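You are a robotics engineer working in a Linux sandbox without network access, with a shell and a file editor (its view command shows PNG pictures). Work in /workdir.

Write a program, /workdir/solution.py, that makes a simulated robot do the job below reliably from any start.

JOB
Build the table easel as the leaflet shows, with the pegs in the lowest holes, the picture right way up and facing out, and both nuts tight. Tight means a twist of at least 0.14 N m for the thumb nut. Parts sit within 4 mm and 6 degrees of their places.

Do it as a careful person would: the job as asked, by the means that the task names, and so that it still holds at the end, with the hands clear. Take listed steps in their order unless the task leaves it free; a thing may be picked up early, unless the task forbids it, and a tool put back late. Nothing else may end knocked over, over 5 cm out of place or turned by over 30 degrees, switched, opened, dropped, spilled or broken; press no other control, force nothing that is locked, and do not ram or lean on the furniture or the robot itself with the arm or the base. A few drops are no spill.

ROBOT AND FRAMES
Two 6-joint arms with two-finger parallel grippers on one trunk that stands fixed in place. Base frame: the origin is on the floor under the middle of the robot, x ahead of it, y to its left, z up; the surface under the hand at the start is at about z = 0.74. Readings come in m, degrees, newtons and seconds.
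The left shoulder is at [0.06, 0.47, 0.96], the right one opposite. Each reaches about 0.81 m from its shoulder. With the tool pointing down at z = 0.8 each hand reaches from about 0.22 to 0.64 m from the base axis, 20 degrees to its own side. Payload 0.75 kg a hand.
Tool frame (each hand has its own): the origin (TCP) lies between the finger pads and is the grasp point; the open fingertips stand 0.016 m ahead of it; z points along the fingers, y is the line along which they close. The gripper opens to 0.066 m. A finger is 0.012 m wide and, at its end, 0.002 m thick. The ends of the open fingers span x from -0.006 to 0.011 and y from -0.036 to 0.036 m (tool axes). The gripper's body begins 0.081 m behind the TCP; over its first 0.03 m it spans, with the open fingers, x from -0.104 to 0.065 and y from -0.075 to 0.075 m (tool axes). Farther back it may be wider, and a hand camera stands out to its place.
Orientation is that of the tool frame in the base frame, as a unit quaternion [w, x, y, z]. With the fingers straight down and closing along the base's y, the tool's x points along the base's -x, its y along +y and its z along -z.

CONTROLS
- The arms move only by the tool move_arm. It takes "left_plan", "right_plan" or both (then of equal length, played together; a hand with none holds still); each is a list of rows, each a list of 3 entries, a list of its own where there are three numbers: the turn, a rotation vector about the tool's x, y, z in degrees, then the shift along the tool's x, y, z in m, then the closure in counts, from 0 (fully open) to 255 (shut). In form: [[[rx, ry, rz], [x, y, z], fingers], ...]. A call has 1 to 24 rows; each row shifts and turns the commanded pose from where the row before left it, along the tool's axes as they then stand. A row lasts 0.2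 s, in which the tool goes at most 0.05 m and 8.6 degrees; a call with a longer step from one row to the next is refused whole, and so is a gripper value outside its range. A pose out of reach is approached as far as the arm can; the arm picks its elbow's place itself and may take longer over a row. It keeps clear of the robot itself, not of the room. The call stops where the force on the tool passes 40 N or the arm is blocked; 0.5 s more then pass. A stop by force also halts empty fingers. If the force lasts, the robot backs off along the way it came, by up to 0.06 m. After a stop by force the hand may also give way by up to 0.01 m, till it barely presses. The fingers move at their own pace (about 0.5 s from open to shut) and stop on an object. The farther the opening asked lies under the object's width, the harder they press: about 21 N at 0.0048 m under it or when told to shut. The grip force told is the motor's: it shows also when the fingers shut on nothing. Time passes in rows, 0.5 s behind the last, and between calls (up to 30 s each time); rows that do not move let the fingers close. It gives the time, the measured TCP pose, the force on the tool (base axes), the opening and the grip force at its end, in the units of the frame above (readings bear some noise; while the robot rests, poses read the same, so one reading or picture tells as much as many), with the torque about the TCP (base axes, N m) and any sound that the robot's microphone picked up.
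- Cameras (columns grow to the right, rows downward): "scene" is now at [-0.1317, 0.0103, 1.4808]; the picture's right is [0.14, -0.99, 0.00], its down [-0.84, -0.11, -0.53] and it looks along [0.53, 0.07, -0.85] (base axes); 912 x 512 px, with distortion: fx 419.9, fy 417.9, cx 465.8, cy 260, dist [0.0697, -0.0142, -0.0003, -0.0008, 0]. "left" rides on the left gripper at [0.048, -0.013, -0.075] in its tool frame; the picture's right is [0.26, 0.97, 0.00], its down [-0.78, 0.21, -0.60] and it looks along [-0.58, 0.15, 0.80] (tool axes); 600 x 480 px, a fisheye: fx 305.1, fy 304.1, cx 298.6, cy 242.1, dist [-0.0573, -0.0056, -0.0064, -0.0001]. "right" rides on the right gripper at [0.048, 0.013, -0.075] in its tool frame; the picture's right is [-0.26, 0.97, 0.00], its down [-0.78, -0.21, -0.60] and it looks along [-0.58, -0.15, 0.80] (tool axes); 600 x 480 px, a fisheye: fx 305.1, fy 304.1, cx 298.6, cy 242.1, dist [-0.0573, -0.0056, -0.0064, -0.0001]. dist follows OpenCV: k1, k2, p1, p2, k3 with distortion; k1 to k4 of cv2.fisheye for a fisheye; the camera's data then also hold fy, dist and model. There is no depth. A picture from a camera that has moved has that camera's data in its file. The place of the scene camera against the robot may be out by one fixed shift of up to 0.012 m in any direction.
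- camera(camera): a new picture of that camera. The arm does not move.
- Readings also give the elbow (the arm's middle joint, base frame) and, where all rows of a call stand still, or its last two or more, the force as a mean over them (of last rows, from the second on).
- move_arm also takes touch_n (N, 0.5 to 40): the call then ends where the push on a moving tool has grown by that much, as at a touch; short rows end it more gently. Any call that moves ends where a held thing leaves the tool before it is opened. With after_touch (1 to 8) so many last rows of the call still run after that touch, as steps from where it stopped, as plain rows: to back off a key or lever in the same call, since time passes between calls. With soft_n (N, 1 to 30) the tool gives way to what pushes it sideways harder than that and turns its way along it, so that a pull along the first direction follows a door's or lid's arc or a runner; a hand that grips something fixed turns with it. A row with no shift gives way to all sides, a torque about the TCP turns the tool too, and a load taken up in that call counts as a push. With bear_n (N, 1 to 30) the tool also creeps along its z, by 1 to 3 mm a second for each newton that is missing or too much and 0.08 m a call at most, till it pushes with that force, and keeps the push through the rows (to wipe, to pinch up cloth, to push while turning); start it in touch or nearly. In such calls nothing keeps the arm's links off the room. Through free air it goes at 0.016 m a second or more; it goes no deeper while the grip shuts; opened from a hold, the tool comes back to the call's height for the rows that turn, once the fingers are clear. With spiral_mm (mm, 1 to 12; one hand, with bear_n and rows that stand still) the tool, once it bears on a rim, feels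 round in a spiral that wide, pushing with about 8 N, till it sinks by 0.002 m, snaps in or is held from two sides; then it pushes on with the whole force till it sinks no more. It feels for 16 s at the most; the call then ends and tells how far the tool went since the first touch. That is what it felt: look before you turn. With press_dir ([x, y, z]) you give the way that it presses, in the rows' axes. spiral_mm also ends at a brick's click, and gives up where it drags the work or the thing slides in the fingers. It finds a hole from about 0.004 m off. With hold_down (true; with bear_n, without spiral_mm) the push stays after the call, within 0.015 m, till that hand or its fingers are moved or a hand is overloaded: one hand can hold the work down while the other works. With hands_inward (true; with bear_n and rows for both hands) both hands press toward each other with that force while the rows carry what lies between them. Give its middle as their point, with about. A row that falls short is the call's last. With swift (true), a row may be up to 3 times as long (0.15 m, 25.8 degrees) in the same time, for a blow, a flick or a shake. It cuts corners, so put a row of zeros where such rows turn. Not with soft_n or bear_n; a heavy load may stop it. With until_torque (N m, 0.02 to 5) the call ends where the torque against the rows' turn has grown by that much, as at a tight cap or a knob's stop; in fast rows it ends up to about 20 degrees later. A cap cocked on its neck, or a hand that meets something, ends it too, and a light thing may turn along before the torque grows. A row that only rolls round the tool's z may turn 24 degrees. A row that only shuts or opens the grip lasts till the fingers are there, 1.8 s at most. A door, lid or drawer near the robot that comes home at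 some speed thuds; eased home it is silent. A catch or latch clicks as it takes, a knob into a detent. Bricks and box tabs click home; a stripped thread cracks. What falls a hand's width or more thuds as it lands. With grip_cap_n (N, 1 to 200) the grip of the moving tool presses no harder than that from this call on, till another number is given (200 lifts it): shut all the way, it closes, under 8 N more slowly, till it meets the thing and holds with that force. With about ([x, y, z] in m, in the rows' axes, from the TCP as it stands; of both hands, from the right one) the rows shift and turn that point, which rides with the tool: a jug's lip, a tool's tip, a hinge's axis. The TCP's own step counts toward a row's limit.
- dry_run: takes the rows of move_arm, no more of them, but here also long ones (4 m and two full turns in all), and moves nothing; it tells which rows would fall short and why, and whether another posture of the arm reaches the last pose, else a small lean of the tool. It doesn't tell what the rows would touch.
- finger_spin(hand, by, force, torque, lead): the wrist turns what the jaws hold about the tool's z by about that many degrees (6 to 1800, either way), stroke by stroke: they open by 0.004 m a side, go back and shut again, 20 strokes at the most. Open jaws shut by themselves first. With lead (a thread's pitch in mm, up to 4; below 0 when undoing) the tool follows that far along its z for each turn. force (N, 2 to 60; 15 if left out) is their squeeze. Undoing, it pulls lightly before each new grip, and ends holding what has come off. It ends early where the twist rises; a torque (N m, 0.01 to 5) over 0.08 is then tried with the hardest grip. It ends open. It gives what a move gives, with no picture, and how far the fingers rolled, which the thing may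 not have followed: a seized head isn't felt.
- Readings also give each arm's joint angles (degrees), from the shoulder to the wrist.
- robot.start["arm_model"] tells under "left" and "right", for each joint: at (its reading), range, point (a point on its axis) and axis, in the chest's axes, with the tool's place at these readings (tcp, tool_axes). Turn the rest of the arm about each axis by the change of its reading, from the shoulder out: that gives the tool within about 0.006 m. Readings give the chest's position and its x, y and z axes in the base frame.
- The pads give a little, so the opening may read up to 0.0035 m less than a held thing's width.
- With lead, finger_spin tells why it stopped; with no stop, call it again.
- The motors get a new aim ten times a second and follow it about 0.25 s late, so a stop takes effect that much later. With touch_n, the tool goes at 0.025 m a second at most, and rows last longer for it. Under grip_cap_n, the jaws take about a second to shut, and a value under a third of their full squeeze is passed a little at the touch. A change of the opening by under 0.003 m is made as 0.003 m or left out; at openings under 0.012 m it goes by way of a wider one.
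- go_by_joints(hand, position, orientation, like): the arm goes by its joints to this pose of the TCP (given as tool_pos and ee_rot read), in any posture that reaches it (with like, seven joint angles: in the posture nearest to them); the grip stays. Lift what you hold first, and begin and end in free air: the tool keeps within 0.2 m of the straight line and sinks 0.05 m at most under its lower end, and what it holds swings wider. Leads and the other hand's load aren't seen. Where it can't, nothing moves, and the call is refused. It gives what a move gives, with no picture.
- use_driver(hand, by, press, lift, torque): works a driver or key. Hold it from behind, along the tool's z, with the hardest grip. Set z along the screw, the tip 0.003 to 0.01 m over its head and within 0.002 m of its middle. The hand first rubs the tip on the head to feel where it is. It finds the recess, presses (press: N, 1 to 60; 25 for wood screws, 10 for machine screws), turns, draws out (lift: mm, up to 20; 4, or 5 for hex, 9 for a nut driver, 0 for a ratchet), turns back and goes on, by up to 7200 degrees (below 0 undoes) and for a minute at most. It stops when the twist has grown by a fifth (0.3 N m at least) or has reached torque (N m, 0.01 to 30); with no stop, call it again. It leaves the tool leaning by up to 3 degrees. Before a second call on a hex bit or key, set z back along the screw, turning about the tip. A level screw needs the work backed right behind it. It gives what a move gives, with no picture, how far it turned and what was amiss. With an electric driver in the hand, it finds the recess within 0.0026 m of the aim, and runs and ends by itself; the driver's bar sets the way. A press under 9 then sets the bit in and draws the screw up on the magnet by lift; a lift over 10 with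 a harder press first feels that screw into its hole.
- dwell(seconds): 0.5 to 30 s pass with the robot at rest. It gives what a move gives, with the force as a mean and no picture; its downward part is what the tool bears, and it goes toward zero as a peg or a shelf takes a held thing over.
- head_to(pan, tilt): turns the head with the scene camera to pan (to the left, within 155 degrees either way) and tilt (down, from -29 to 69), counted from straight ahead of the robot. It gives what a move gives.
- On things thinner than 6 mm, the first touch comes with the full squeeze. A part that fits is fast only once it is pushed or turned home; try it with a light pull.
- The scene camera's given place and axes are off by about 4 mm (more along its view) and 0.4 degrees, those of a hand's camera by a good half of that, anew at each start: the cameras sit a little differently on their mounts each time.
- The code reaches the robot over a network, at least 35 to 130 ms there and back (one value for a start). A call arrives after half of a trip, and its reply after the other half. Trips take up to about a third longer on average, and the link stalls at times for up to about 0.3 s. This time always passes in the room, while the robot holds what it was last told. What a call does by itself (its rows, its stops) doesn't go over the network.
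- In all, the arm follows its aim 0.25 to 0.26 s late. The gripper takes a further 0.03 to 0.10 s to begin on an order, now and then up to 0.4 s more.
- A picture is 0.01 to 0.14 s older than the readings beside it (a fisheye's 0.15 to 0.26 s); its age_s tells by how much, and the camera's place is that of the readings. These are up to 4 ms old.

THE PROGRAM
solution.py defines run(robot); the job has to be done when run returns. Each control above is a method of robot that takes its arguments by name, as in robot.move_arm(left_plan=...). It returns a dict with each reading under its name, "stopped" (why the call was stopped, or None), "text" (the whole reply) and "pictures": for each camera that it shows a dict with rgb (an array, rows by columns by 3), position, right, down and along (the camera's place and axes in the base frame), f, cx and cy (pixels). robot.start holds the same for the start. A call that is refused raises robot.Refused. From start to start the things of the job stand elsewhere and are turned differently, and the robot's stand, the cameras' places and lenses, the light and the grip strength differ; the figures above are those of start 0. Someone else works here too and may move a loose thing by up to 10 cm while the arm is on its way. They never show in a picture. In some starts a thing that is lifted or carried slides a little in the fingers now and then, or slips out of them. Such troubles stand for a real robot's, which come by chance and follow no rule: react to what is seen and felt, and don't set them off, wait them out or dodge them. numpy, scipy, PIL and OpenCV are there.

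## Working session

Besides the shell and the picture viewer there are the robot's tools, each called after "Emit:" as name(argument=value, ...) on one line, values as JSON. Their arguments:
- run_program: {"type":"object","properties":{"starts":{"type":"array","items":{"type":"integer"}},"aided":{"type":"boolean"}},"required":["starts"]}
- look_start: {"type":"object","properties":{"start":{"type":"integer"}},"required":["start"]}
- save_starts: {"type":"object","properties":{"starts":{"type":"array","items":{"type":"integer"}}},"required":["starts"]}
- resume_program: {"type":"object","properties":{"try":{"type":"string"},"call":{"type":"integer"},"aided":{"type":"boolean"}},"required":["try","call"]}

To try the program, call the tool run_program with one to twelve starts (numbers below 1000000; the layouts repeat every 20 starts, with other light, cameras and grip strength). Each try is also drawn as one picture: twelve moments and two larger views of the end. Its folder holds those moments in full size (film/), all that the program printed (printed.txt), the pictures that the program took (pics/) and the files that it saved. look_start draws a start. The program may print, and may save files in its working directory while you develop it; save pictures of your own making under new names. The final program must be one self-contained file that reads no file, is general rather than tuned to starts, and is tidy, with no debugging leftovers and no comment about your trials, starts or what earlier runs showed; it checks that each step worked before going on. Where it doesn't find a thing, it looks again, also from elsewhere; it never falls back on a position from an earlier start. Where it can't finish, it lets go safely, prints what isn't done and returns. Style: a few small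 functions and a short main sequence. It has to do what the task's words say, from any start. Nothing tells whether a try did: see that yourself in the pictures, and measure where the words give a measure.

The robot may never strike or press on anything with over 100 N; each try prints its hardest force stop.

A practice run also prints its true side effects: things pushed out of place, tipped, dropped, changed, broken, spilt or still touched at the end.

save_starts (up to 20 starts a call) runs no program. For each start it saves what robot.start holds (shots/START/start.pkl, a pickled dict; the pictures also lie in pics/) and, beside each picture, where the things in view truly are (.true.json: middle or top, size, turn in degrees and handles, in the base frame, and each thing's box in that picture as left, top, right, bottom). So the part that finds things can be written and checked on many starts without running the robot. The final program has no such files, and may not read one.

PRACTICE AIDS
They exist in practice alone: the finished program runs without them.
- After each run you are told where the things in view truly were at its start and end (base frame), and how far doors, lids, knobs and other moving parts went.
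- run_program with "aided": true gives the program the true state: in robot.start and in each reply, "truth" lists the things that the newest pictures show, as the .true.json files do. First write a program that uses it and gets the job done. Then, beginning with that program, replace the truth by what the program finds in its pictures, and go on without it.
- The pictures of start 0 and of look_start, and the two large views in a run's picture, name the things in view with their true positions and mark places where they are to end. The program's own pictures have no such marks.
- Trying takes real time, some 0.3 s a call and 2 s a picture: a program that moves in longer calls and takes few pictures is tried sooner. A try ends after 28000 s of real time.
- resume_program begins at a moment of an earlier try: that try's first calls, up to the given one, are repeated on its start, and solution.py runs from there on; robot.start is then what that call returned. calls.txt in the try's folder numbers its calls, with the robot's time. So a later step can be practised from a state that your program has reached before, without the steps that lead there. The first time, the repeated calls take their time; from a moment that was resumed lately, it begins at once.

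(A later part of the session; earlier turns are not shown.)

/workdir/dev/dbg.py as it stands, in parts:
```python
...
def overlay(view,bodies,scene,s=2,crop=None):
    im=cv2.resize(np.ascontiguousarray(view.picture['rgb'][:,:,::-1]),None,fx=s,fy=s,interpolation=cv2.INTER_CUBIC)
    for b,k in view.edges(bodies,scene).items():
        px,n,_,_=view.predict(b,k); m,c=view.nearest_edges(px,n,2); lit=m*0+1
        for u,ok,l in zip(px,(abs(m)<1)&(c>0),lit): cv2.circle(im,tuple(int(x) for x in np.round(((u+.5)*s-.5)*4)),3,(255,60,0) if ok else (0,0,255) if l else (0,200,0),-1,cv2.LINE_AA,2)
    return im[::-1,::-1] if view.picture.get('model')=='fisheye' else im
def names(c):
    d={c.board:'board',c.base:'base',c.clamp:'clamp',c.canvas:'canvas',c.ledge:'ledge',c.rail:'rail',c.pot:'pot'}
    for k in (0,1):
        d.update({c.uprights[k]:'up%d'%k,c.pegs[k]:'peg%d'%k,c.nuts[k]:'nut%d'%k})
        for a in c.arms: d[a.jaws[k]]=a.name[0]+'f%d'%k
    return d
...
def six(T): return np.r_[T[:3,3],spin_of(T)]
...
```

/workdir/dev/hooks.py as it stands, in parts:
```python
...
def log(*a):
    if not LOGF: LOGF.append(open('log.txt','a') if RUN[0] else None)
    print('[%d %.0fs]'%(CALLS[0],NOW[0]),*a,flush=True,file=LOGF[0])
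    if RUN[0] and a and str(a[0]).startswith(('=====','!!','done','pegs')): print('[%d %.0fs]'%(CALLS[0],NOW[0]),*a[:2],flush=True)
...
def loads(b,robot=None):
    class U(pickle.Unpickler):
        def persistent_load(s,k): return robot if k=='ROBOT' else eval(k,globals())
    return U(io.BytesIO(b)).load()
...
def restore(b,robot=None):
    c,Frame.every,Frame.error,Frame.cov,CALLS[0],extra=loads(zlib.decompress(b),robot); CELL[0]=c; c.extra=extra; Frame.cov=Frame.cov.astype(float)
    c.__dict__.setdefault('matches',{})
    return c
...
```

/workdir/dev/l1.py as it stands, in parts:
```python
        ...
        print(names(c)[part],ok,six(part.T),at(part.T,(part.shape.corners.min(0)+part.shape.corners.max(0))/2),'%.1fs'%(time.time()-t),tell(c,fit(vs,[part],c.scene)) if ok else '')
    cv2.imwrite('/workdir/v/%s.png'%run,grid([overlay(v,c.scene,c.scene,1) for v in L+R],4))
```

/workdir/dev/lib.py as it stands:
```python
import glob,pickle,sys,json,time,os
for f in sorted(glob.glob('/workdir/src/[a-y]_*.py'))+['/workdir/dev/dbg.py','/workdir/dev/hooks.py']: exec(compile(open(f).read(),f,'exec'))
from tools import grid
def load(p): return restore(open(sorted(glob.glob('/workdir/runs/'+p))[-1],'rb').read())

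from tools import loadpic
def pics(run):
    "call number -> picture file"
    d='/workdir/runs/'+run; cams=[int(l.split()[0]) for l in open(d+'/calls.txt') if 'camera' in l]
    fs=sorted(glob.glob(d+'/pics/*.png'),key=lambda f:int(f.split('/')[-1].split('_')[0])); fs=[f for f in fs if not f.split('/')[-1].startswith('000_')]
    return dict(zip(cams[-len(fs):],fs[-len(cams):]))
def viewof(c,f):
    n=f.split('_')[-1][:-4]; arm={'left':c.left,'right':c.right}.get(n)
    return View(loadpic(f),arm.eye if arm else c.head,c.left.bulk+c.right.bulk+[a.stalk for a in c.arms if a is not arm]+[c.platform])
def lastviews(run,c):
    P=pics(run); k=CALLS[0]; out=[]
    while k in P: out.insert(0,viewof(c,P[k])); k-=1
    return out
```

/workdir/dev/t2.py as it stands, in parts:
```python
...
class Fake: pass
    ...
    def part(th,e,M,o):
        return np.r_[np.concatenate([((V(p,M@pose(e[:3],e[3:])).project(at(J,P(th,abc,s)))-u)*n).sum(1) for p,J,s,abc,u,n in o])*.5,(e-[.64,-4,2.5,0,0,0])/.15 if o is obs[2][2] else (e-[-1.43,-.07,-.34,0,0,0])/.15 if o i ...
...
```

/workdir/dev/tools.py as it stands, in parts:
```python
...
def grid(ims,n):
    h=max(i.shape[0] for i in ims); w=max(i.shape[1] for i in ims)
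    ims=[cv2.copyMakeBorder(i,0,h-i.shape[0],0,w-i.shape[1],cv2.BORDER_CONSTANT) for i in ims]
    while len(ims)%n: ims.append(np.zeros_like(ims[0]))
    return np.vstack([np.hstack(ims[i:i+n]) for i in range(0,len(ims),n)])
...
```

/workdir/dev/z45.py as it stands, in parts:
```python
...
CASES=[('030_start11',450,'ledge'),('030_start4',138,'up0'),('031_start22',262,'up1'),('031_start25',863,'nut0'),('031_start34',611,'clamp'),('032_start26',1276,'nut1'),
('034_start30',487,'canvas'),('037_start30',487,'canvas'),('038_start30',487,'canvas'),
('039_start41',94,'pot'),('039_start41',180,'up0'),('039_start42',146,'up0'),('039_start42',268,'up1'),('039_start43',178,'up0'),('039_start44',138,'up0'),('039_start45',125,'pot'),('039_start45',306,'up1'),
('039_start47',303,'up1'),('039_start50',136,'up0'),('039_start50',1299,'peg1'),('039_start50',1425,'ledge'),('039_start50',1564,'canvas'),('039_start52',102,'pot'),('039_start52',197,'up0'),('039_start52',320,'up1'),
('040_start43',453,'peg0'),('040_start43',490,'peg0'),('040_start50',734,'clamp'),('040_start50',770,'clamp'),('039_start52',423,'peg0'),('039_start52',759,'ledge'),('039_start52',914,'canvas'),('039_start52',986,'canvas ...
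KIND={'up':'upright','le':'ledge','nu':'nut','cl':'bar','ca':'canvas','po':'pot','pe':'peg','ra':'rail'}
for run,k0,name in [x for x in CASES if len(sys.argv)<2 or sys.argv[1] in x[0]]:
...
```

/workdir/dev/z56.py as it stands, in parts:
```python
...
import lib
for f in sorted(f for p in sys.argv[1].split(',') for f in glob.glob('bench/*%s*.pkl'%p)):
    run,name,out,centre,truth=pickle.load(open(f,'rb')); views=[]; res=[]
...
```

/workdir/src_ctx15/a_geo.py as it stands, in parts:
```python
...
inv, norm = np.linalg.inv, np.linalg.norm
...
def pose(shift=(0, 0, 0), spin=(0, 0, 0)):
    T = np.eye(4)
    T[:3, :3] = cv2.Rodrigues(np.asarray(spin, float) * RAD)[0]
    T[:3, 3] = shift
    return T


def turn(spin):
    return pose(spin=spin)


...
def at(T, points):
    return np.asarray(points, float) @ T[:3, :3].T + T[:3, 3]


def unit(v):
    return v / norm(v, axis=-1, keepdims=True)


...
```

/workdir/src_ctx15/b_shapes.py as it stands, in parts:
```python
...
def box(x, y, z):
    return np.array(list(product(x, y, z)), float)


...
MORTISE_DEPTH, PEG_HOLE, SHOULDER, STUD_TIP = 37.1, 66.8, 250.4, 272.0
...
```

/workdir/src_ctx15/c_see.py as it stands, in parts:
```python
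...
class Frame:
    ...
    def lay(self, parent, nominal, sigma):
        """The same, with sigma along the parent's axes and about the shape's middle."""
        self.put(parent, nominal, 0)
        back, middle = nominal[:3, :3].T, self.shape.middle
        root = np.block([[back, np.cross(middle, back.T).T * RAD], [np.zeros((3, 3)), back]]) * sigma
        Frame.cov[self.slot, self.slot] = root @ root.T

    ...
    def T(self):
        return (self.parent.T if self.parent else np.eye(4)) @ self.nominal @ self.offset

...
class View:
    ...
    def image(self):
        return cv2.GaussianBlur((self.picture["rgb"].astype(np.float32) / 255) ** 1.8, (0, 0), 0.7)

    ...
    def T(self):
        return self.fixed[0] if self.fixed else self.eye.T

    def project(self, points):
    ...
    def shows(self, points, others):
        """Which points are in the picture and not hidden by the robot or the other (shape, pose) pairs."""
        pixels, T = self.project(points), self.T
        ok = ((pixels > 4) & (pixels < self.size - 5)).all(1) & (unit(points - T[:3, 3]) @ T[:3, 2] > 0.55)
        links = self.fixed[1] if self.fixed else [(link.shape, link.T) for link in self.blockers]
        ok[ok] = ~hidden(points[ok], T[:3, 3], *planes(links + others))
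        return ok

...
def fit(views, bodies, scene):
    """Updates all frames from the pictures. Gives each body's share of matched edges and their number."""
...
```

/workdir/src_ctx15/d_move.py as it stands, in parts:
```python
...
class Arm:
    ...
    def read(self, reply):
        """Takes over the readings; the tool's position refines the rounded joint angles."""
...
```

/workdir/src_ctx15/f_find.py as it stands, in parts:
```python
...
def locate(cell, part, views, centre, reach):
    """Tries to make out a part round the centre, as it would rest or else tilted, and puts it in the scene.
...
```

```bash
cd /workdir; cat src/h_hand.py; cat dev/s22.py dev/s23.py dev/final.py dev/ed.py
```

```text
# ---------------------------------------------------------------- handling

EMPTY = 1.5
SHIFTED, SLID, SLIPPED = (1.5, 1.5, 1.5, 2, 2, 2), (1.2, 0.1, 1.2, 0.3, 2.5, 0.3), (0.5, 0.1, 0.5, 0.3, 1.2, 0.3)
NUDGED, ROCKED = (1, 1, 0, 0, 0, 0.5), (0, 0, 0.05, 0.15, 0.2, 0.2)


def sight(cell, arms, part, sigma, *others):
    """Looks at a part that may have moved by about sigma, on the table or in the fingers. Gives the shares, its own last."""
    held = cell.holder and cell.holder.held is part
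    shares = cell.look(arms, *others, ([part], [(cell.holder.clasp if held else part, sigma)]))
    if shares[-1] < (0.55 if not part.shape.black else 0.4 if held else 0.2):
        raise Trouble("it is not where it was")
    return shares


def inspect(cell, part):
    """Looks at a held part from the side, too. If it does not match, it may have swung far round between the pads."""
    held, sigma = part.nominal, np.multiply(SLID, 2)

    def match(angle):
        part.nominal, known = turn(Y * angle) @ held, (Frame.error.copy(), Frame.cov.copy())
        share = refit(cell.views, [part], cell.scene, [(part.parent, sigma)])
        Frame.error, Frame.cov = known
        log('  swung',angle,round(share,2))
        return share - abs(angle) / 600

    behold(cell, [[part]], at(part.T, part.shape.middle), 100)
    if cell.look(cell.arms, ([part], [(part.parent, sigma)]))[0] < (0.4 if part.shape.black else 0.65):
        part.nominal = turn(Y * max(range(-90, 91, 30), key=match)) @ held
        sight(cell, cell.arms, part, sigma)


def way_back(arm, T, width):
    """The shift in the tool's frame, straight back or aslant, that best gets the hand clear from this pose."""
    obstacles = arm.cell.obstacles(arm)

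    def room(shift):
        postures = [arm.solve(T @ pose(shift * share)) for share in (0.3, 0.6, 1)]
        if any(q is None for q in postures):
            return -np.inf
        *near, far = (obstacles.gap(arm.body(q, width)) for q in postures)
        return 3 * min(*near, 4) + min(far, 16) + min(slack(postures[-1]), 4) - abs(shift[0]) / 30

    return max((at(turn(Y * angle), -Z * length) for length in (35, 48) for angle in range(-45, 46, 15)), key=room)


def approach(cell, arm, part, grasp):
    """Brings the open jaws round a part, with two looks on the way."""
    giver, obstacles, planned = cell.holder, cell.obstacles(arm, part), part.T
    opening = max(np.minimum(OPEN, grasp.width + np.arange(4, 22, 2)),
                  key=lambda w: min(obstacles.gap(arm.grasper(part.T @ grasp.T, w)), (w - grasp.width) / 2))
    arm.grip(opening)
    back = way_back(arm, part.T @ grasp.T, opening)
    arm.travel(arm.posture(part.T @ grasp.T @ pose(back)))
    for share, sigma in ((0.45, SLID if giver else SHIFTED), (0, SLIPPED if giver else 0.4)):
        sight(cell, [arm, giver] if giver else [arm], part, sigma)
        if not giver and any(norm((stray.T - part.T)[:3, 3]) < 250 for stray in cell.strays):
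            raise Trouble("a thing beside it has been moved")
        if norm(spin_of(inv(planned) @ part.T)) > 12 or obstacles.gap(arm.grasper(part.T @ grasp.T, opening)[:2]) < 1:
            raise Trouble("it does not lie as it seemed")
        arm.settle(part.T @ grasp.T @ pose(back * share), PAD, 1 + 2 * share)
    if norm(at(inv(part.T @ grasp.T) @ arm.hand.T, PAD) - PAD) > 4:
        raise Trouble("the fingers do not get at it")
    arm.rest()


def pick(cell, arm, part, grasp, force):
    """Grips a part, from where it lies or from the other hand, and lifts it."""
    giver, way = cell.holder, way_out(cell.obstacles(arm, part), part)
    approach(cell, arm, part, grasp._replace(T=grasp.T @ tipped(grasp), width=grasp.width + abs(grasp.tip) / 3))
    arm.grip(0, force)
    if not max(EMPTY, grasp.width - 5.5) < arm.width < grasp.width + 2.5 + abs(grasp.tip) / 2:
        raise Trouble("the fingers missed it")
    arm.hold(part, grasp.T)
    if giver:
        giver.held = None
        withdraw(giver)
    else:
        cell.taken_from = [part.T] if way is LIFT else []
        arm.slide(pose(way) @ arm.hand.T @ tipped(grasp, -(part is cell.canvas)), 5)
    sight(cell, [arm, giver] if giver else [arm], part, SLID)


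def withdraw(arm, margin=12):
    arm.grip(min(OPEN, arm.width + margin))
    arm.slide(arm.hand.T @ pose(way_back(arm, arm.hand.T, arm.width)))


def put_down(cell, arm):
    """Lays the held part back where it lay, or else on a free spot of the board, as level as the grip allows."""
    part, shape, load, options = arm.held, arm.held.shape, arm.load, []
    obstacles, places = cell.obstacles(arm, part), [(pose(Z) @ T @ S, 0) for T in cell.taken_from for S in ALIKE[shape]]
    for spin, _ in product(RESTS[shape][:1 if shape is CANVAS else None], range(1500)):
        tilt = rng.normal(size=3) * rng.choice((0, 0, 10, 30)) * (shape is not CANVAS)
        T = pose(rng.uniform((-130, -370, 0), (130, 370, 0)), Z * rng.uniform(0, 360)) @ turn(tilt) @ turn(spin) @ rng.choice(ALIKE[shape])
        places.append((cell.board.T @ pose(Z * (1.5 - at(T, shape.corners)[:, 2].min())) @ T, 1 + norm(tilt) / 5))
    for T, cost in places:
        postures = [arm.solve(pose(Z * height) @ T @ inv(load)) for height in (0, 20, 40)]
        if all(q is not None for q in postures):
            room = obstacles.gap(arm.body(postures[0], arm.width + 12))
            if room > 2 and (not cost or obstacles.gap([(shape, pose(Z * 25) @ T)]) > 23):
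                options.append((cost + 10 / room + 10 / (min(map(slack, postures)) + 1), T))
    if not options:
        raise Trouble("it cannot be put down")
    T = min(options, key=lambda option: option[0])[1]
    arm.travel(arm.posture(pose(LIFT) @ T @ inv(load)))
    sight(cell, [arm], part, SLIPPED)
    arm.settle(pose(Z * 15) @ T @ inv(arm.load), PAD, 1.5)
    arm.slide(T @ inv(arm.load), 4)
    arm.rest()
    part.lay(cell.board, inv(cell.board.T) @ part.T, SHIFTED)
    arm.held = None
    withdraw(arm)


def fetch(cell, part, goal, way, force):
    """Gets the part into a hand that can bring it to its goal, and gives that arm."""
    cost, legs, spots = plan(cell, part, goal, way)
    log('plan',names(cell)[part],round(cost,1),[(a.name,at(g.T,PAD).round(),g.T[:3,2].round(1),g.tip) for a,g in legs])
    arm, grasp = legs[0]
    cell.park(cell.other(arm))
    if not arm.held:
        pick(cell, arm, part, grasp, force)
    if cost > HOPELESS:
        cell.taken_from = []
        raise Trouble("it has to be laid elsewhere first")
    for (taker, grasp), T in zip(legs[1:], spots):
        arm.travel(arm.posture(T @ inv(arm.load)))
        if part is cell.canvas:
            inspect(cell, part)
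        pick(cell, taker, part, grasp, force)
        cell.park(arm)
        arm = taker
    return arm


def draw_near(cell):
    """Slides the base a little toward the left arm, which would otherwise have to stretch for the far upright."""
    base, obstacles = cell.base, cell.obstacles(None)
    toward = (cell.left.mount - base.T)[:3, 3] * (1, 1, 0)
    cost, arm, grasp = min(((best_turn(arm, obstacles, BASE, grasp, base.T, FLAT)[0], arm, grasp)
                            for arm, grasp in product(cell.arms, GRASPS[BASE])), key=lambda option: option[0])
    log('draw',norm(toward),cost,arm.name,grasp.T[:3,2])
    if norm(toward) < 645 or cost == np.inf:
        return
    arm.grip(grasp.width + 18)
    arm.travel(arm.posture(base.T @ grasp.T @ pose(-Z * 35)))
    for back in (15, 0):
        sight(cell, [arm], base, NUDGED)
        arm.settle(base.T @ grasp.T @ pose(-Z * back), PAD, 1.5)
    arm.grip(0)
    start = at(arm.hand.T, PAD)
    arm.slide(pose(unit(toward) * 42 + Z * 2) @ arm.hand.T, 4)
    arm.rest()
    base.lay(cell.board, inv(cell.board.T) @ pose((at(arm.hand.T, PAD) - start) * (1, 1, 0)) @ base.T, SNUG)
    withdraw(arm, 18)
    sight(cell, [arm], base, np.multiply(NUDGED, 3))
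    log('drawn',six(inv(cell.board.T)@base.T))


def knowledge(view, body, point, radius, scene):
    """What a view tells about the position of the body's edges near the point, as an information matrix."""
    k = view.edges([body], scene).get(body, np.zeros(0, int))
    k = k[norm(at(body.T, body.shape.points[k]) - point, axis=1) < radius]
    _, normals, slope, _ = view.predict(body, k)
    rows = np.einsum("ni,nij->nj", normals, slope[..., :3])
    return rows.T @ rows * min(1, 30 / (len(k) + 1))


def watch(cell, arm, groups, point, radius, tools):
    """Brings the other arm's camera to where it best adds to this arm's, clear of the tool poses to come."""
    helper, own = cell.other(arm), View(cell.lenses[arm.name], arm.eye, arm.bulk)
    swept = [p for T in tools if arm.solve(T) is not None for p in arm.body(arm.solve(T), OPEN, arm.cargo)]
    known = [0.3 * np.eye(3) + sum(knowledge(own, b, point, radius, cell.scene) for b in group) / 2 for group in groups]
    choice = cell.viewpoints(helper, point, (100 + radius / 2, 260 + radius), cell.obstacles(helper, also=swept), 20, 50)
    ranked = sorted(choice, key=lambda c: sum(np.trace(inv(info + sum(knowledge(c[1], b, point, radius, cell.scene) for b in group)))
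                                              for info, group in zip(known, groups)))
    helper.grip(OPEN)
    helper.visit([q for q, _ in ranked])


def behold(cell, groups, point, radius):
    """Brings the cameras of the empty hands to where they best show these groups of bodies near the point."""
    for arm in sorted(cell.arms, key=lambda arm: -norm(arm.mount[:3, 3] - point)):
        if not cell.other(arm).held:
            watch(cell, arm, groups, point, radius, [])
import resource,os
def arm_drop(c,target,row):
    send0,travel0=Arm.send,Arm.travel; st={'in':False,'n':0}
    def travel(a,goal):
        if a.held is target: st['in']=st['n']==0; st['n']-=1
        try: travel0(a,goal)
        finally: st['in']=False
    def send(a,rows,**o):
        if st['in']:
            st['in']=False; send0(a,rows[:row],**o); log('===== drop',names(c)[target],six(inv(c.board.T)@target.T),row,'of',len(rows))
            a.grip(min(OPEN,a.width+10)); a.grip(0); c.robot.dwell(seconds=1); r=c.robot.camera(camera='scene')
            log('truth',' | '.join('%s %s %s'%(t['name'].split()[-1],at(inv(c.board.T),np.array(t['centre'])*1000).round(),t.get('tilt')) for t in r.get('truth',[])))
            raise Trouble('it slipped')
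        send0(a,rows,**o)
    Arm.send,Arm.travel=send,travel
def steps(c):
    global tighten,true_up
    aided='truth' in c.robot.start
    if not STATE: set_up(c)
    if aided:
        r=np.random.default_rng(int(abs(c.lenses['scene']['f'])*1000)%99991)
        for p in seats(c):
            row=int(r.integers(4,13))
            if r.random()<{POT:.4,PEG:.4,CANVAS:.45}.get(p.shape,.65) and not (STATE and seated(c,p)): arm_drop(c,p,row)
        tighten=true_up=lambda *a:0
    try:
        for part in list(seats(c)):
            log('=====',names(c)[part],time.ctime(),'cpu %.0f'%time.process_time(),'rss %.0f'%(resource.getrusage(0).ru_maxrss/1e3))
            if not (STATE and part.shape is not NUT and seated(c,part)): install(c,part)
            if part.shape is NUT: true_up(c)
    except Trouble as trouble: print('Not done:',trouble); log('GAVE UP',trouble)
    finish(c)
    for p in seats(c): log('  end',names(c)[p],six(offset(c,p)))
    c.robot.camera(camera='scene')
    log('done',time.ctime())
def steps(c):
    global tighten,true_up
    tighten=true_up=lambda *a:0
    part=next(p for p in seats(c) if not seated(c,p))
    log('=====',names(c)[part],time.ctime())
    try:
        recover(c,part,1)
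    except Trouble as trouble: log('TROUBLE',trouble)
    try: install(c,part)
    except Trouble as trouble: print('Not done:',trouble); log('GAVE UP',trouble)
    log('  end',names(c)[part],six(offset(c,part)))
    clear_hands(c); c.robot.camera(camera='scene')
    log('done',time.ctime())
"writes the tidy solution.py"
import glob,re,ast
src='\n\n'.join(open(f).read().strip('\n')+'\n' for f in sorted(glob.glob('/workdir/src/[a-y]_*.py')))
src=src.replace("    except Trouble as trouble:\n        log('in mount:'","    except Trouble:\n        log('in mount:'")
src=''.join(l for l in src.splitlines(True) if not re.match(r'\s*(log|snap)\(',l) and 'Frame.every.append' not in l)
src=src.replace("every, error, cov = [], np.zeros(0), np.zeros((0, 0))","error, cov = np.zeros(0), np.zeros((0, 0))")
src=re.sub(r'\n{4,}','\n\n\n',src)
ast.parse(src); assert not re.search(r'[^.\w](log|snap|names|six)\(',src) and 'every' not in re.sub(r'""".*?"""','',src,flags=re.S)
open('/workdir/solution.py','w').write(src); print(src.count('\n'),'lines; longest',max(map(len,src.splitlines())))
def sub(f,a,b,n=1):
    f='/workdir/src/'+[x for x in __import__('os').listdir('/workdir/src') if x.startswith(f+'_')][0]
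    s=open(f).read(); assert s.count(a)>=1,(f,a); open(f,'w').write(s.replace(a,b) if n==0 else s.replace(a,b,n))
def redo(f,start,end,new):
    f='/workdir/src/'+[x for x in __import__('os').listdir('/workdir/src') if x.startswith(f+'_')][0]
    s=open(f).read(); i=s.index(start); j=s.index(end,i+1) if end else len(s); open(f,'w').write(s[:i]+new+s[j:])
```

```bash
cd /workdir; cp solution_033.py solution.py; grep -n -E "drop|locate|TROUBLE|truth|=====" runs/047_start58/printed.txt | head -30; echo; grep -n -E "drop|locate|TROUBLE|truth|=====" runs/047_start51/printed.txt | tail -52 | head -32 | cut -c1-260; ls dev/bench | tr '\n' ' '
```

```text
1:[96 247s] ===== pot
2:[120 286s] ===== drop pot
4:[187 390s] ===== up0
5:[209 432s] ===== drop up0
7:[322 618s] ===== up1
8:[392 714s] ===== peg0
9:[411 748s] ===== drop peg0

1:[91 216s] ===== pot
2:[145 291s] ===== up0
3:[170 328s] ===== drop up0
7:[297 534s] ===== up1
8:[320 566s] ===== drop up1
10:[400 694s] ===== peg0
11:[419 724s] ===== drop peg0
15:[787 1241s] ===== peg1
16:[806 1282s] ===== drop peg1
19:[891 1411s] ===== ledge
20:[996 1582s] ===== canvas
21:[1021 1626s] ===== drop canvas
24:[1145 1837s] ===== clamp
25:[1167 1882s] ===== drop clamp
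030_11_ledge_450.pkl 030_4_up0_138.pkl 031_22_up1_262.pkl 031_25_nut0_863.pkl 031_34_clamp_611.pkl 032_26_nut1_1276.pkl 034_30_canvas_487.pkl 037_30_canvas_487.pkl 038_30_canvas_487.pkl 039_41_pot_94.pkl 039_41_up0_180.pkl 039_42_up0_146.pkl 039_42_up1_268.pkl 039_43_up0_178.pkl 039_44_up0_138.pkl 039_45_pot_125.pkl 039_45_up1_306.pkl 039_47_up1_303.pkl 039_50_canvas_1564.pkl 039_50_ledge_1425.pkl 039_50_peg1_1299.pkl 039_50_up0_136.pkl 039_52_canvas_914.pkl 039_52_canvas_986.pkl 039_52_ledge_759.pkl 039_52_peg0_423.pkl 039_52_pot_102.pkl 039_52_up0_197.pkl 039_52_up1_320.pkl 040_43_peg0_453.pkl 040_43_peg0_490.pkl 040_50_clamp_734.pkl 040_50_clamp_770.pkl 
```

```bash
cd /workdir; ls runs/047_start58 | grep -v -E "^pre_|^snap_" | head; grep -h -E "drop|locate|TROUBLE|truth|=====" runs/047_start58/log.txt | head -14 | cut -c1-300; echo; grep -h -E "drop|locate|TROUBLE|truth|=====" runs/047_start51/log.txt | tail -40 | head -14 | cut -c1-300
```

```text
calls.txt
film
film.png
log.txt
look_0015.jpg
look_0021.jpg
look_0025.jpg
look_0031.jpg
look_0035.jpg
look_0040.jpg
[40 90s] locate pot 0.69 [ -5.29 396.13  -0.17  -0.88  -0.14   2.32]
[40 90s] locate nut0 0.72 [-128.93  249.09   -0.59   -0.53    0.24    0.25]
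[40 90s] locate nut1 0.82 [-118.86  299.98   -0.04   -0.44   -0.13    0.22]
[71 185s] locate ledge 0.9 [ -85.46 -265.13   -0.42    0.12   -0.3    -0.01]
[71 185s] locate rail 0.92 [  87.11 -270.73    0.01   -0.25   -0.13    1.37]
[96 247s] ===== pot Tue Dec 29 04:52:07 2026 cpu 66 rss 427
[120 286s] ===== drop pot [-57.94 334.96  75.04   4.32   6.97 -44.  ] 9 of 58
[124 290s] truth upright [-10. 172.  22.] 90 | peg [ 38. 350.  30.] 94 | upright [-11. 222.  22.] 90 | peg [ 39. 294.  30.] 94 | ledge [ -92. -259.   14.] 0 | canvas [ 129. -257.   65.] 0 | bar [  -8. -258.   15.] 0 | rail [  91. -263.    8.] 0 | pot [-69. 348.  25.] 0 | nut [-127.  258.    9.] 0 | 
[124 290s] TROUBLE it slipped
[140 319s] locate pot 0.72 [-69.56 341.18   0.54  -1.9    0.44  -0.08]
[187 390s] ===== up0 Tue Dec 29 04:55:09 2026 cpu 89 rss 427
[209 432s] ===== drop up0 [ 98.18 135.49 119.25 -10.46 -84.52  12.28] 8 of 50
[213 435s] truth upright [-37. 157.  22.] 90 | peg [ 38. 350.  30.] 94 | upright [-11. 222.  22.] 90 | peg [ 39. 294.  30.] 94 | ledge [ -92. -259.   14.] 0 | canvas [ 129. -257.   65.] 0 | bar [  -8. -258.   15.] 0 | rail [  91. -263.    8.] 0 | pot [-74.  32.  32.] 0 | nut [-127.  258.    9.] 0 | 
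[213 435s] TROUBLE it slipped

[1479 2865s] locate clamp 0.4 [-177.61  -24.46   -8.23  177.78   -0.04   22.78]
[1485 2902s] locate clamp 0.41 [-177.58  -11.02   -8.73  178.36    0.02   23.5 ]
[1490 2935s] locate clamp 0.47 [-214.33   45.65   24.     -0.    -90.      0.  ]
[1490 2935s] TROUBLE it is not to be found
[1507 2988s] locate clamp 0.38 [-168.17  -44.25   11.   -173.23    2.47  -39.82]
[1511 3014s] locate clamp 0.35 [-160.4    19.83   14.75 -177.14    1.96    0.14]
[1516 3047s] locate clamp 0.43 [-184.66  -88.87  -13.69   44.22    0.27 -174.45]
[1521 3078s] locate clamp 0.49 [-169.69  -66.69  -17.69    0.14  -10.52    0.05]
[1525 3106s] locate clamp 0.33 [-169.39  -80.7   -11.81    0.4   -16.83    0.06]
[1525 3106s] TROUBLE it is not to be found
[1542 3160s] locate clamp 0.56 [-211.18   59.2    24.56   -0.35  -90.35    0.01]
[1547 3187s] locate clamp 0.42 [-169.35   37.33   -5.97    0.36   -1.15   -0.08]
[1551 3213s] locate clamp 0.38 [-169.4    36.29   -5.43    0.13   -2.71   -0.09]
[1555 3237s] locate clamp 0.44 [-110.05   70.2    18.2     4.15   -3.13   -1.37]
```

```bash
cd /workdir; grep -h -n -E "drop|locate|TROUBLE|truth|=====|plan" runs/047_start58/log.txt | sed -n 14,24p | cut -c1-200; echo; awk -F'[[ ]' '$2>=1145 && $2<1330' runs/047_start51/log.txt | cut -c1-220 | head -50
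```

```text
53:[187 390s] plan up0 25.2 [('left', array([-4.,  0., 98.]), array([-0.9,  0. , -0.5]), 0), ('right', array([  4.,   0., 132.]), array([ 0.9,  0. , -0.5]), 0)]
57:[209 432s] ===== drop up0 [ 98.18 135.49 119.25 -10.46 -84.52  12.28] 8 of 50
58:[213 435s] truth upright [-37. 157.  22.] 90 | peg [ 38. 350.  30.] 94 | upright [-11. 222.  22.] 90 | peg [ 39. 294.  30.] 94 | ledge [ -92. -259.   14.] 0 | canvas [ 129. -257.   65.] 0 | bar [  
59:[213 435s] TROUBLE it slipped
62:[228 462s] locate up0 0.78 [ 97.42 148.93  20.21  -1.05 -90.15   0.2 ]
63:[228 462s] plan up0 130.9 [('left', array([ -5.,   0., 100.]), array([-1.,  0.,  0.]), -23), ('right', array([  5.,   0., 134.]), array([ 1. ,  0. , -0.3]), 0)]
89:[322 618s] ===== up1 Tue Dec 29 05:00:34 2026 cpu 142 rss 427
90:[322 618s] plan up1 10.2 [('left', array([ -5.,   0., 134.]), array([-1. ,  0. , -0.3]), 0)]
117:[392 714s] ===== peg0 Tue Dec 29 05:03:00 2026 cpu 162 rss 427
118:[392 714s] plan peg0 16.2 [('left', array([-3.,  0.,  9.]), array([-0.8,  0. , -0.6]), 0)]
122:[411 748s] ===== drop peg0 [ -4.16 264.04  59.75  27.44 -91.58 -32.6 ] 5 of 41

[1145 1837s] look ['l', 'r'] base 0.79 easel 0.91 up0 0.83 up1 0.82 canvas 0.88
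[1145 1837s] final -0.1 [ 0.42  0.26 -0.  ] [0.27 0.04 0.4 ] base [19.44 24.49 -0.04  0.01  0.01  2.1 ]
[1145 1837s] ===== clamp Tue Dec 29 05:32:44 2026 cpu 435 rss 406
[1145 1837s] plan clamp 21.8 [('right', array([ -8., -72.,   5.]), array([ 0. ,  0.9, -0.5]), 0)]
[1154 1863s] look ['r'] clamp 0.94
[1158 1867s] look ['r'] clamp 0.90
[1166 1877s] look ['r'] clamp 0.73
[1167 1882s] ===== drop clamp [ 154.33 -244.34  217.67  -10.35  -16.78  -11.61] 11 of 34
[1168 1882s] !! None ['heard: thud']
[1171 1885s] truth upright [ 55. -36. 148.] 8 | upright [ 50.  84. 148.] 8 | peg [ 39. -36.  80.] 85 | ledge [ 35.  23. 100.] 5 | canvas [ 36.  24. 168.] 11 | bar [ 216. -254.   21.] 166 | rail [  62. -267.   14.] 0 | po
[1171 1885s] TROUBLE it slipped
[1183 1904s] look ['r'] 
[1188 1913s] look ['r'] 
[1188 1913s] locate clamp 0.5 [ 251.79 -248.32   -8.3    -4.16   17.57    5.33]
[1193 1942s] look ['r'] 
[1193 1942s] locate clamp 0.47 [ 239.24 -171.23   15.84  126.15 -122.8    11.01]
[1199 1982s] look ['r'] 
[1199 1982s] locate clamp 0.77 [ 206.24 -252.71   12.18    4.47   19.67 -156.61]
[1199 1982s] plan clamp 39.7 [('right', array([ -8., -74.,   4.]), array([ 0. ,  0.3, -1. ]), 15), ('left', array([-8., 42.,  6.]), array([ 0. , -1. , -0.3]), 0)]
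[1204 2019s] look ['r'] clamp 0.88
[1210 2025s] look ['r'] clamp 0.89
[1221 2038s] look ['r'] clamp 0.82
[1232 2063s] look ['l', 'r'] clamp 0.77
[1237 2069s] look ['l', 'r'] clamp 0.73
[1246 2079s] look ['l', 'r'] clamp 0.76
[1261 2119s] look ['l', 'r'] base 0.77 easel 0.86 up0 0.89 up1 0.91 clamp 0.71
[1261 2119s]    seen 74.7 [-1.05  1.01] [ 1.17  0.4  -0.06] base [19.23 24.45  1.83]
[1267 2125s] look ['l', 'r'] base 0.74 easel 0.82 up0 0.85 up1 0.93 clamp 0.73
[1267 2125s]    seen 58.4 [-0.12  0.97] [ 0.35  0.12 -0.75] base [19.18 24.33  1.83]
[1271 2131s]    at 57.8 [-0.34 -0.49]
[1272 2132s]    fk 47.3 [-0.78  0.64]
[1275 2132s] look ['l', 'r'] base 0.68 easel 0.80 up0 0.82 up1 0.95 clamp 0.65
[1275 2132s]    seen 44.4 [-1.15  0.89] [ 0.72  0.81 -0.73] base [19.53 24.2   1.81]
[1276 2136s]    fk 34.8 [0.3  1.34]
[1279 2137s] look ['l', 'r'] base 0.70 easel 0.79 up0 0.86 up1 0.88 clamp 0.68
[1279 2137s]    seen 33.3 [0.2  1.32] [0.46 0.35 0.  ] base [19.34 24.    1.87]
[1280 2142s]    fk 16.4 [0.43 0.26]
[1283 2142s] look ['l', 'r'] base 0.71 easel 0.78 up0 0.77 up1 0.80 clamp 0.57
[1283 2142s]    seen 16.2 [-1.28  0.78] [ 0.27 -1.34  0.01] base [19.49 24.11  1.89]
[1284 2147s]    fk 17.3 [-0.39 -0.43]
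[1287 2148s] look ['l', 'r'] base 0.64 easel 0.79 up0 0.76 up1 0.83 clamp 0.65
[1287 2148s]    seen 15.7 [-1.08  0.87] [-0.07 -1.54  0.07] base [19.14 24.08  1.83]
[1288 2154s]    fk 13.5 [-0.67  0.35]
[1291 2155s] look ['l', 'r'] base 0.70 easel 0.78 up0 0.76 up1 0.84 clamp 0.69
[1291 2155s]    seen 15.0 [-1.33  0.67] [-0.25 -0.79 -0.08] base [19.43 24.47  1.96]
[1292 2159s]    fk 14.5 [-1.78 -0.02]
[1295 2160s] look ['l', 'r'] base 0.72 easel 0.78 up0 0.82 up1 0.85 clamp 0.68
[1295 2160s]    seen 14.6 [-1.28  0.75] [-0.63 -0.33 -0.  ] base [19.43 24.49  2.13]
[1296 2163s]    fk 13.9 [-0.73  0.03]
[1299 2164s] look ['l', 'r'] base 0.72 easel 0.84 up0 0.80 up1 0.84 clamp 0.69
```

```bash
cd /workdir/dev; export OMP_NUM_THREADS=1; python - <<'E'
import re
s=open('z45.py').read()
s=s.replace("KIND={'up'","""import re
for f in sorted(glob.glob('/workdir/runs/047_start*/log.txt')):
    for m in re.finditer(r'\\[(\\d+) \\d+s\\] ===== drop (up\\d|ledge|clamp|rail)',open(f).read()): CASES.append((f.split('/')[-2],int(m[1])+3,m[2]))
KIND={'up'""",1)
open('z45.py','w').write(s)
E
time python z45.py 047 2>&1 | cut -c1-220
```

```text
047_start46 ledge 2 [ -46. -236.  284.] {(-124, -254, 25, 90, -71.0)}
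047_start46 clamp 3 [ 107. -207.  147.] {(96, -206, 15, 14, -92.0)}
047_start46 rail 2 [  91. -238.   91.] {(86, -244, 5, 0, -89.0)}
047_start48 up1 2 [  0. 193. 121.] {(5, 208, 16, 94, 180.0), (57, -63, 148, 9, 90.0)}
047_start48 ledge 2 [ -58. -244.  133.] {(-90, -242, 12, 0, -111.0)}
047_start49 up0 2 [  6. 172. 103.] {(-1, 170, 21, 90, -101.0), (-16, 218, 21, 90, -90.0)}
047_start49 up1 2 [  3. 217. 112.] {(29, -31, 149, 9, -90.0), (5, 236, 17, 94, 180.0)}
047_start49 ledge 2 [-143. -249.  103.] {(-150, -260, 13, 0, -113.0)}
047_start49 rail 2 [ 146. -135.  153.] {(174, -135, -2, 180, -96.0)}
047_start51 up0 2 [-15. 115. 178.] {(-8, 87, 58, 107, 0.0), (-8, 213, 19, 90, -90.0)}
047_start51 up1 2 [ 27. 199. 134.] {(39, -34, 147, 9, 90.0), (53, 221, 19, 90, 50.0)}
047_start51 clamp 4 [ 148. -242.  225.] {(216, -254, 21, 166, -67.0)}
047_start53 up1 2 [ 24. 219. 102.] {(40, 228, 19, 89, 0.0), (31, -36, 146, 9, -90.0)}
047_start53 ledge 2 [ -81. -297.   87.] {(-95, -325, 10, 0, -51.0)}
047_start55 up0 2 [-33. 132. 158.] {(-7, 215, 21, 90, -90.0), (-64, 130, 39, 90, 78.0)}
047_start55 up1 2 [ 38. 299.  98.] {(42, 296, 49, 90, -121.0), (41, -32, 149, 9, -90.0)}
047_start58 up0 2 [-37. 135. 131.] {(-11, 222, 22, 90, -90.0), (-37, 158, 22, 90, -142.0)}
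real	0m16.380s
user	0m15.010s
sys	0m0.921s
```

```bash
cd /workdir/dev; export OMP_NUM_THREADS=1; cat > z60.py <<'E'
# hole photometry on the bench
from lib import *
import lib
def holes(views,T,others):
    out=[]
    for view in views:
        for face in (1,-1):
            d=unit(view.T[:3,3]-at(T,Z*92))@T[:3,0]*face
            if d<0.3: continue
            P=at(T,box([8.2*face],[0],PEG_HOLE+np.arange(-1,6)*12.5)); ok=view.shows(P,others)
            px=view.project(P).clip(0,view.size-1).round().astype(int); g=np.log(view.image[px[:,1],px[:,0]].mean(1)+.004)
            c=[(g[k-1]+g[k+1])/2-g[k] for k in (1,3,5) if ok[k-1:k+2].all()]
            out.append((round(d,2),np.round(c,2).tolist()))
    return out
ims=[]
for f in sorted(f for p in sys.argv[1].split(',') for f in glob.glob('bench/*%s*.pkl'%p)):
    run,name,out,centre,truth=pickle.load(open(f,'rb')); views=[]
    for pic,fixed,state in out:
        c=restore(state); part={v:b for b,v in names(c).items()}[name]
        v=viewof(c,pic); v.fixed=loads(fixed); views.append(v)
        if len(views)<2: continue
        LAST=[]; lib.log=lambda *a:LAST.append(a)
        if locate(c,part,views[-3:],centre,140):
            others=[(b.shape,b.T) for b in c.scene if b is not part]
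            print(f[6:-4],[a[2] for a in LAST if a[0]=='locate'][-1],'as',holes(views[-3:],part.T,others),'\n      rolled',holes(views[-3:],part.T@turn(Z*90),others),flush=True)
            for v in views[-2:]:
                u,w=v.project(at(part.T,Z*92)).round().astype(int)
                im=cv2.copyMakeBorder(v.picture['rgb'][...,::-1],60,60,60,60,0)[w:w+120,u:u+120]
                im=cv2.resize(im,(240,240),interpolation=cv2.INTER_CUBIC) if im.size else np.zeros((240,240,3),np.uint8); cv2.putText(im,f[6:-4],(4,14),0,.5,(0,255,0),1); ims.append(im)
            break
cv2.imwrite('/workdir/v/%s.png'%sys.argv[2],grid(ims,6))
E
(python z60.py 047_*up a > /tmp/a.txt &  python z60.py 039_4[1-5]_up b > /tmp/b.txt; wait); cat /tmp/a.txt /tmp/b.txt
```

```text
047_48_up1_206 0.76 as [(np.float64(0.43), [1.5199999809265137, 1.909999966621399, 1.1399999856948853])] 
      rolled [(np.float64(0.9), [0.0, -0.029999999329447746, -0.019999999552965164]), (np.float64(0.99), [0.09000000357627869, 0.009999999776482582, 0.05000000074505806])]
047_49_up0_252 0.85 as [(np.float64(0.76), [2.4200000762939453, 2.369999885559082]), (np.float64(0.81), [2.799999952316284, 3.2899999618530273, 3.259999990463257])] 
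      rolled [(np.float64(0.65), [-0.10000000149011612, 0.07999999821186066, -0.019999999552965164])]
047_49_up1_383 0.84 as [(np.float64(0.33), [0.029999999329447746, -0.12999999523162842, 0.38999998569488525])] 
      rolled [(np.float64(0.94), [-0.0, -0.0, 0.0]), (np.float64(0.71), [0.009999999776482582, -0.0, -0.0])]
047_51_up0_173 0.86 as [(np.float64(0.48), []), (np.float64(0.52), [2.880000114440918, 2.390000104904175, 2.509999990463257])] 
      rolled [(np.float64(0.62), [-0.0, 0.009999999776482582]), (np.float64(0.8), [0.0, -0.009999999776482582, -0.0])]
047_51_up1_323 0.92 as [(np.float64(0.81), [3.640000104904175, 4.28000020980835, 4.599999904632568]), (np.float64(1.0), [3.359999895095825, 2.799999952316284, 3.0399999618530273])] 
      rolled []
047_53_up1_318 0.86 as [(np.float64(0.46), [1.559999942779541, 1.6399999856948853, 1.4600000381469727])] 
      rolled [(np.float64(0.78), [-0.009999999776482582, -0.009999999776482582, -0.0]), (np.float64(1.0), [0.009999999776482582, -0.0, -0.0])]
047_55_up0_182 0.85 as [(np.float64(0.54), [1.2100000381469727, 1.590000033378601, 1.5800000429153442]), (np.float64(0.56), [2.1700000762939453, 1.7899999618530273, 1.9299999475479126])] 
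      rolled [(np.float64(0.81), [0.019999999552965164, 0.019999999552965164, 0.0]), (np.float64(0.67), [0.009999999776482582, 0.0, 0.0])]
047_55_up1_284 0.93 as [(np.float64(0.58), [2.0299999713897705, 2.4100000858306885, 2.869999885559082]), (np.float64(0.94), [3.4200000762939453, 3.6500000953674316, 3.440000057220459])] 
      rolled [(np.float64(0.69), [-0.019999999552965164, 0.019999999552965164, -0.14000000059604645])]
047_58_up0_212 0.79 as [(np.float64(0.44), [1.0399999618530273, 1.2100000381469727, 1.3799999952316284])] 
      rolled [(np.float64(0.85), [0.019999999552965164, 0.019999999552965164, 0.05000000074505806]), (np.float64(0.81), [0.009999999776482582, 0.019999999552965164, 0.009999999776482582])]
039_41_up0_180 0.87 as [(np.float64(0.76), [2.630000114440918, 2.450000047683716, 2.4800000190734863]), (np.float64(0.93), [2.390000104904175, 2.759999990463257, 2.950000047683716])] 
      rolled [(np.float64(0.65), [-0.019999999552965164, -0.03999999910593033, -0.05000000074505806])]
039_42_up0_146 0.81 as [(np.float64(0.64), [0.8399999737739563, 0.800000011920929, 1.1299999952316284]), (np.float64(0.88), [2.9200000762939453, 3.5199999809265137, 3.4600000381469727])] 
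      rolled [(np.float64(0.45), [0.029999999329447746, 0.2199999988079071, 0.10000000149011612])]
039_42_up1_268 0.9 as [(np.float64(0.95), [3.630000114440918, 3.299999952316284, 3.180000066757202]), (np.float64(0.86), [1.690000057220459, 2.069999933242798, 2.0899999141693115])] 
      rolled []
039_43_up0_178 0.87 as [(np.float64(0.53), [1.6399999856948853, 1.6200000047683716, 0.8999999761581421]), (np.float64(0.75), [2.3299999237060547, 2.069999933242798, 2.0399999618530273])] 
      rolled [(np.float64(0.71), [-0.3499999940395355])]
039_44_up0_138 0.91 as [(np.float64(0.8), [3.619999885559082, 3.700000047683716, 3.190000057220459]), (np.float64(0.91), [1.9800000190734863, 2.2799999713897705, 2.440000057220459])] 
      rolled [(np.float64(0.4), [0.029999999329447746, 0.019999999552965164, 0.41999998688697815])]
039_45_up1_306 0.87 as [(np.float64(0.34), [0.6000000238418579, 0.5, 0.7300000190734863]), (np.float64(0.75), [])] 
      rolled [(np.float64(0.42), [-0.029999999329447746, 0.009999999776482582, -0.009999999776482582])]
```

```bash
cd /workdir/dev; export OMP_NUM_THREADS=1; cat > z61.py <<'E'
# flipped twins on the bench
from lib import *
import lib
ims=[]
for f in sorted(f for p in sys.argv[1].split(',') for f in glob.glob('bench/*%s*.pkl'%p)):
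    run,name,out,centre,truth=pickle.load(open(f,'rb')); views=[]
    for pic,fixed,state in out:
        c=restore(state); part={v:b for b,v in names(c).items()}[name]
        v=viewof(c,pic); v.fixed=loads(fixed); views.append(v)
        if len(views)<2: continue
        LAST=[]; lib.log=lambda *a:LAST.append(a)
        if locate(c,part,views[-3:],centre,140):
            T=inv(c.board.T)@part.T; h=part.shape.pieces[0][:,2].max(); res=[]
            for v in views[-2:]:
                u,w=v.project(at(part.T,part.shape.middle)).round().astype(int)
                im=overlay(v,[part],c.scene,1); im=cv2.copyMakeBorder(im,130,130,130,130,0)[w:w+260,u:u+260].copy()
                cv2.putText(im,f[6:-4],(4,14),0,.5,(0,255,0),1); ims.append(im)
            mx=part.shape.middle[0]*2
            for flip in (pose(),pose(Z*h,X*180),pose(X*mx,Z*180),pose(X*mx+Z*h,Y*180)):
                part.lay(c.board,T@flip,(2,2,2,2,2,1)); s,n=fit(views[-3:],[part],c.scene)[part]; res.append('%.2f/%d'%(s,n))
            print(f[6:-4],[a[2] for a in LAST if a[0]=='locate'][-1],six(T),res,flush=True)
            break
    else: print(f,'not found')
cv2.imwrite('/workdir/v/%s.png'%sys.argv[2],grid(ims,6))
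E
(python z61.py clamp a > /tmp/a.txt &  python z61.py ledge b > /tmp/b.txt; wait); cat /tmp/a.txt /tmp/b.txt
```

```text
031_34_clamp_611 0.83 [  24.07 -260.97    7.35   -0.28   17.53   -6.28] ['0.91/572', '0.77/618', '0.72/468', '0.48/689']
040_50_clamp_734 0.7 [ 104.76 -235.28   27.88  178.25   -2.06   21.85] ['0.79/1045', '0.97/863', '0.56/1036', '0.63/870']
040_50_clamp_770 0.68 [ 105.05 -235.04   27.92  178.44   -2.17   22.38] ['0.78/1022', '0.98/835', '0.53/1004', '0.73/836']
047_46_clamp_1101 0.8 [ 107.59 -204.91   14.04   -0.    -12.98   -1.55] ['0.89/875', '0.72/1002', '0.69/879', '0.58/980']
047_51_clamp_1170 0.82 [ 206.18 -252.82   12.16    3.75   19.53 -156.58] ['0.90/946', '0.92/1126', '0.71/955', '0.52/1058']
bench/030_11_ledge_450.pkl not found
039_50_ledge_1425 0.94 [ -85.66 -213.44   -0.6    -0.      0.59   19.18] ['0.98/788', '0.84/569', '0.56/802', '0.76/639']
039_52_ledge_759 0.92 [-109.95 -213.58   -0.23    0.2    -0.22   24.33] ['0.94/867', '0.88/663', '0.55/825', '0.70/592']
047_46_ledge_618 0.82 [-110.3  -251.08   36.02   15.08  -90.7    14.32] ['0.93/424', '0.76/518', '0.63/336', '0.58/374']
047_48_ledge_464 0.94 [ -76.07 -244.28   -1.8    -0.14   -0.64  -21.03] ['0.98/712', '0.85/558', '0.57/719', '0.57/558']
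047_49_ledge_691 0.84 [-133.7  -268.2    -0.24    0.18    0.19  -23.03] ['0.87/907', '0.81/704', '0.47/903', '0.62/752']
047_53_ledge_559 0.91 [ -84.32 -318.08    0.28   -0.56    1.27   38.56] ['0.96/774', '0.87/583', '0.61/804', '0.75/625']
```

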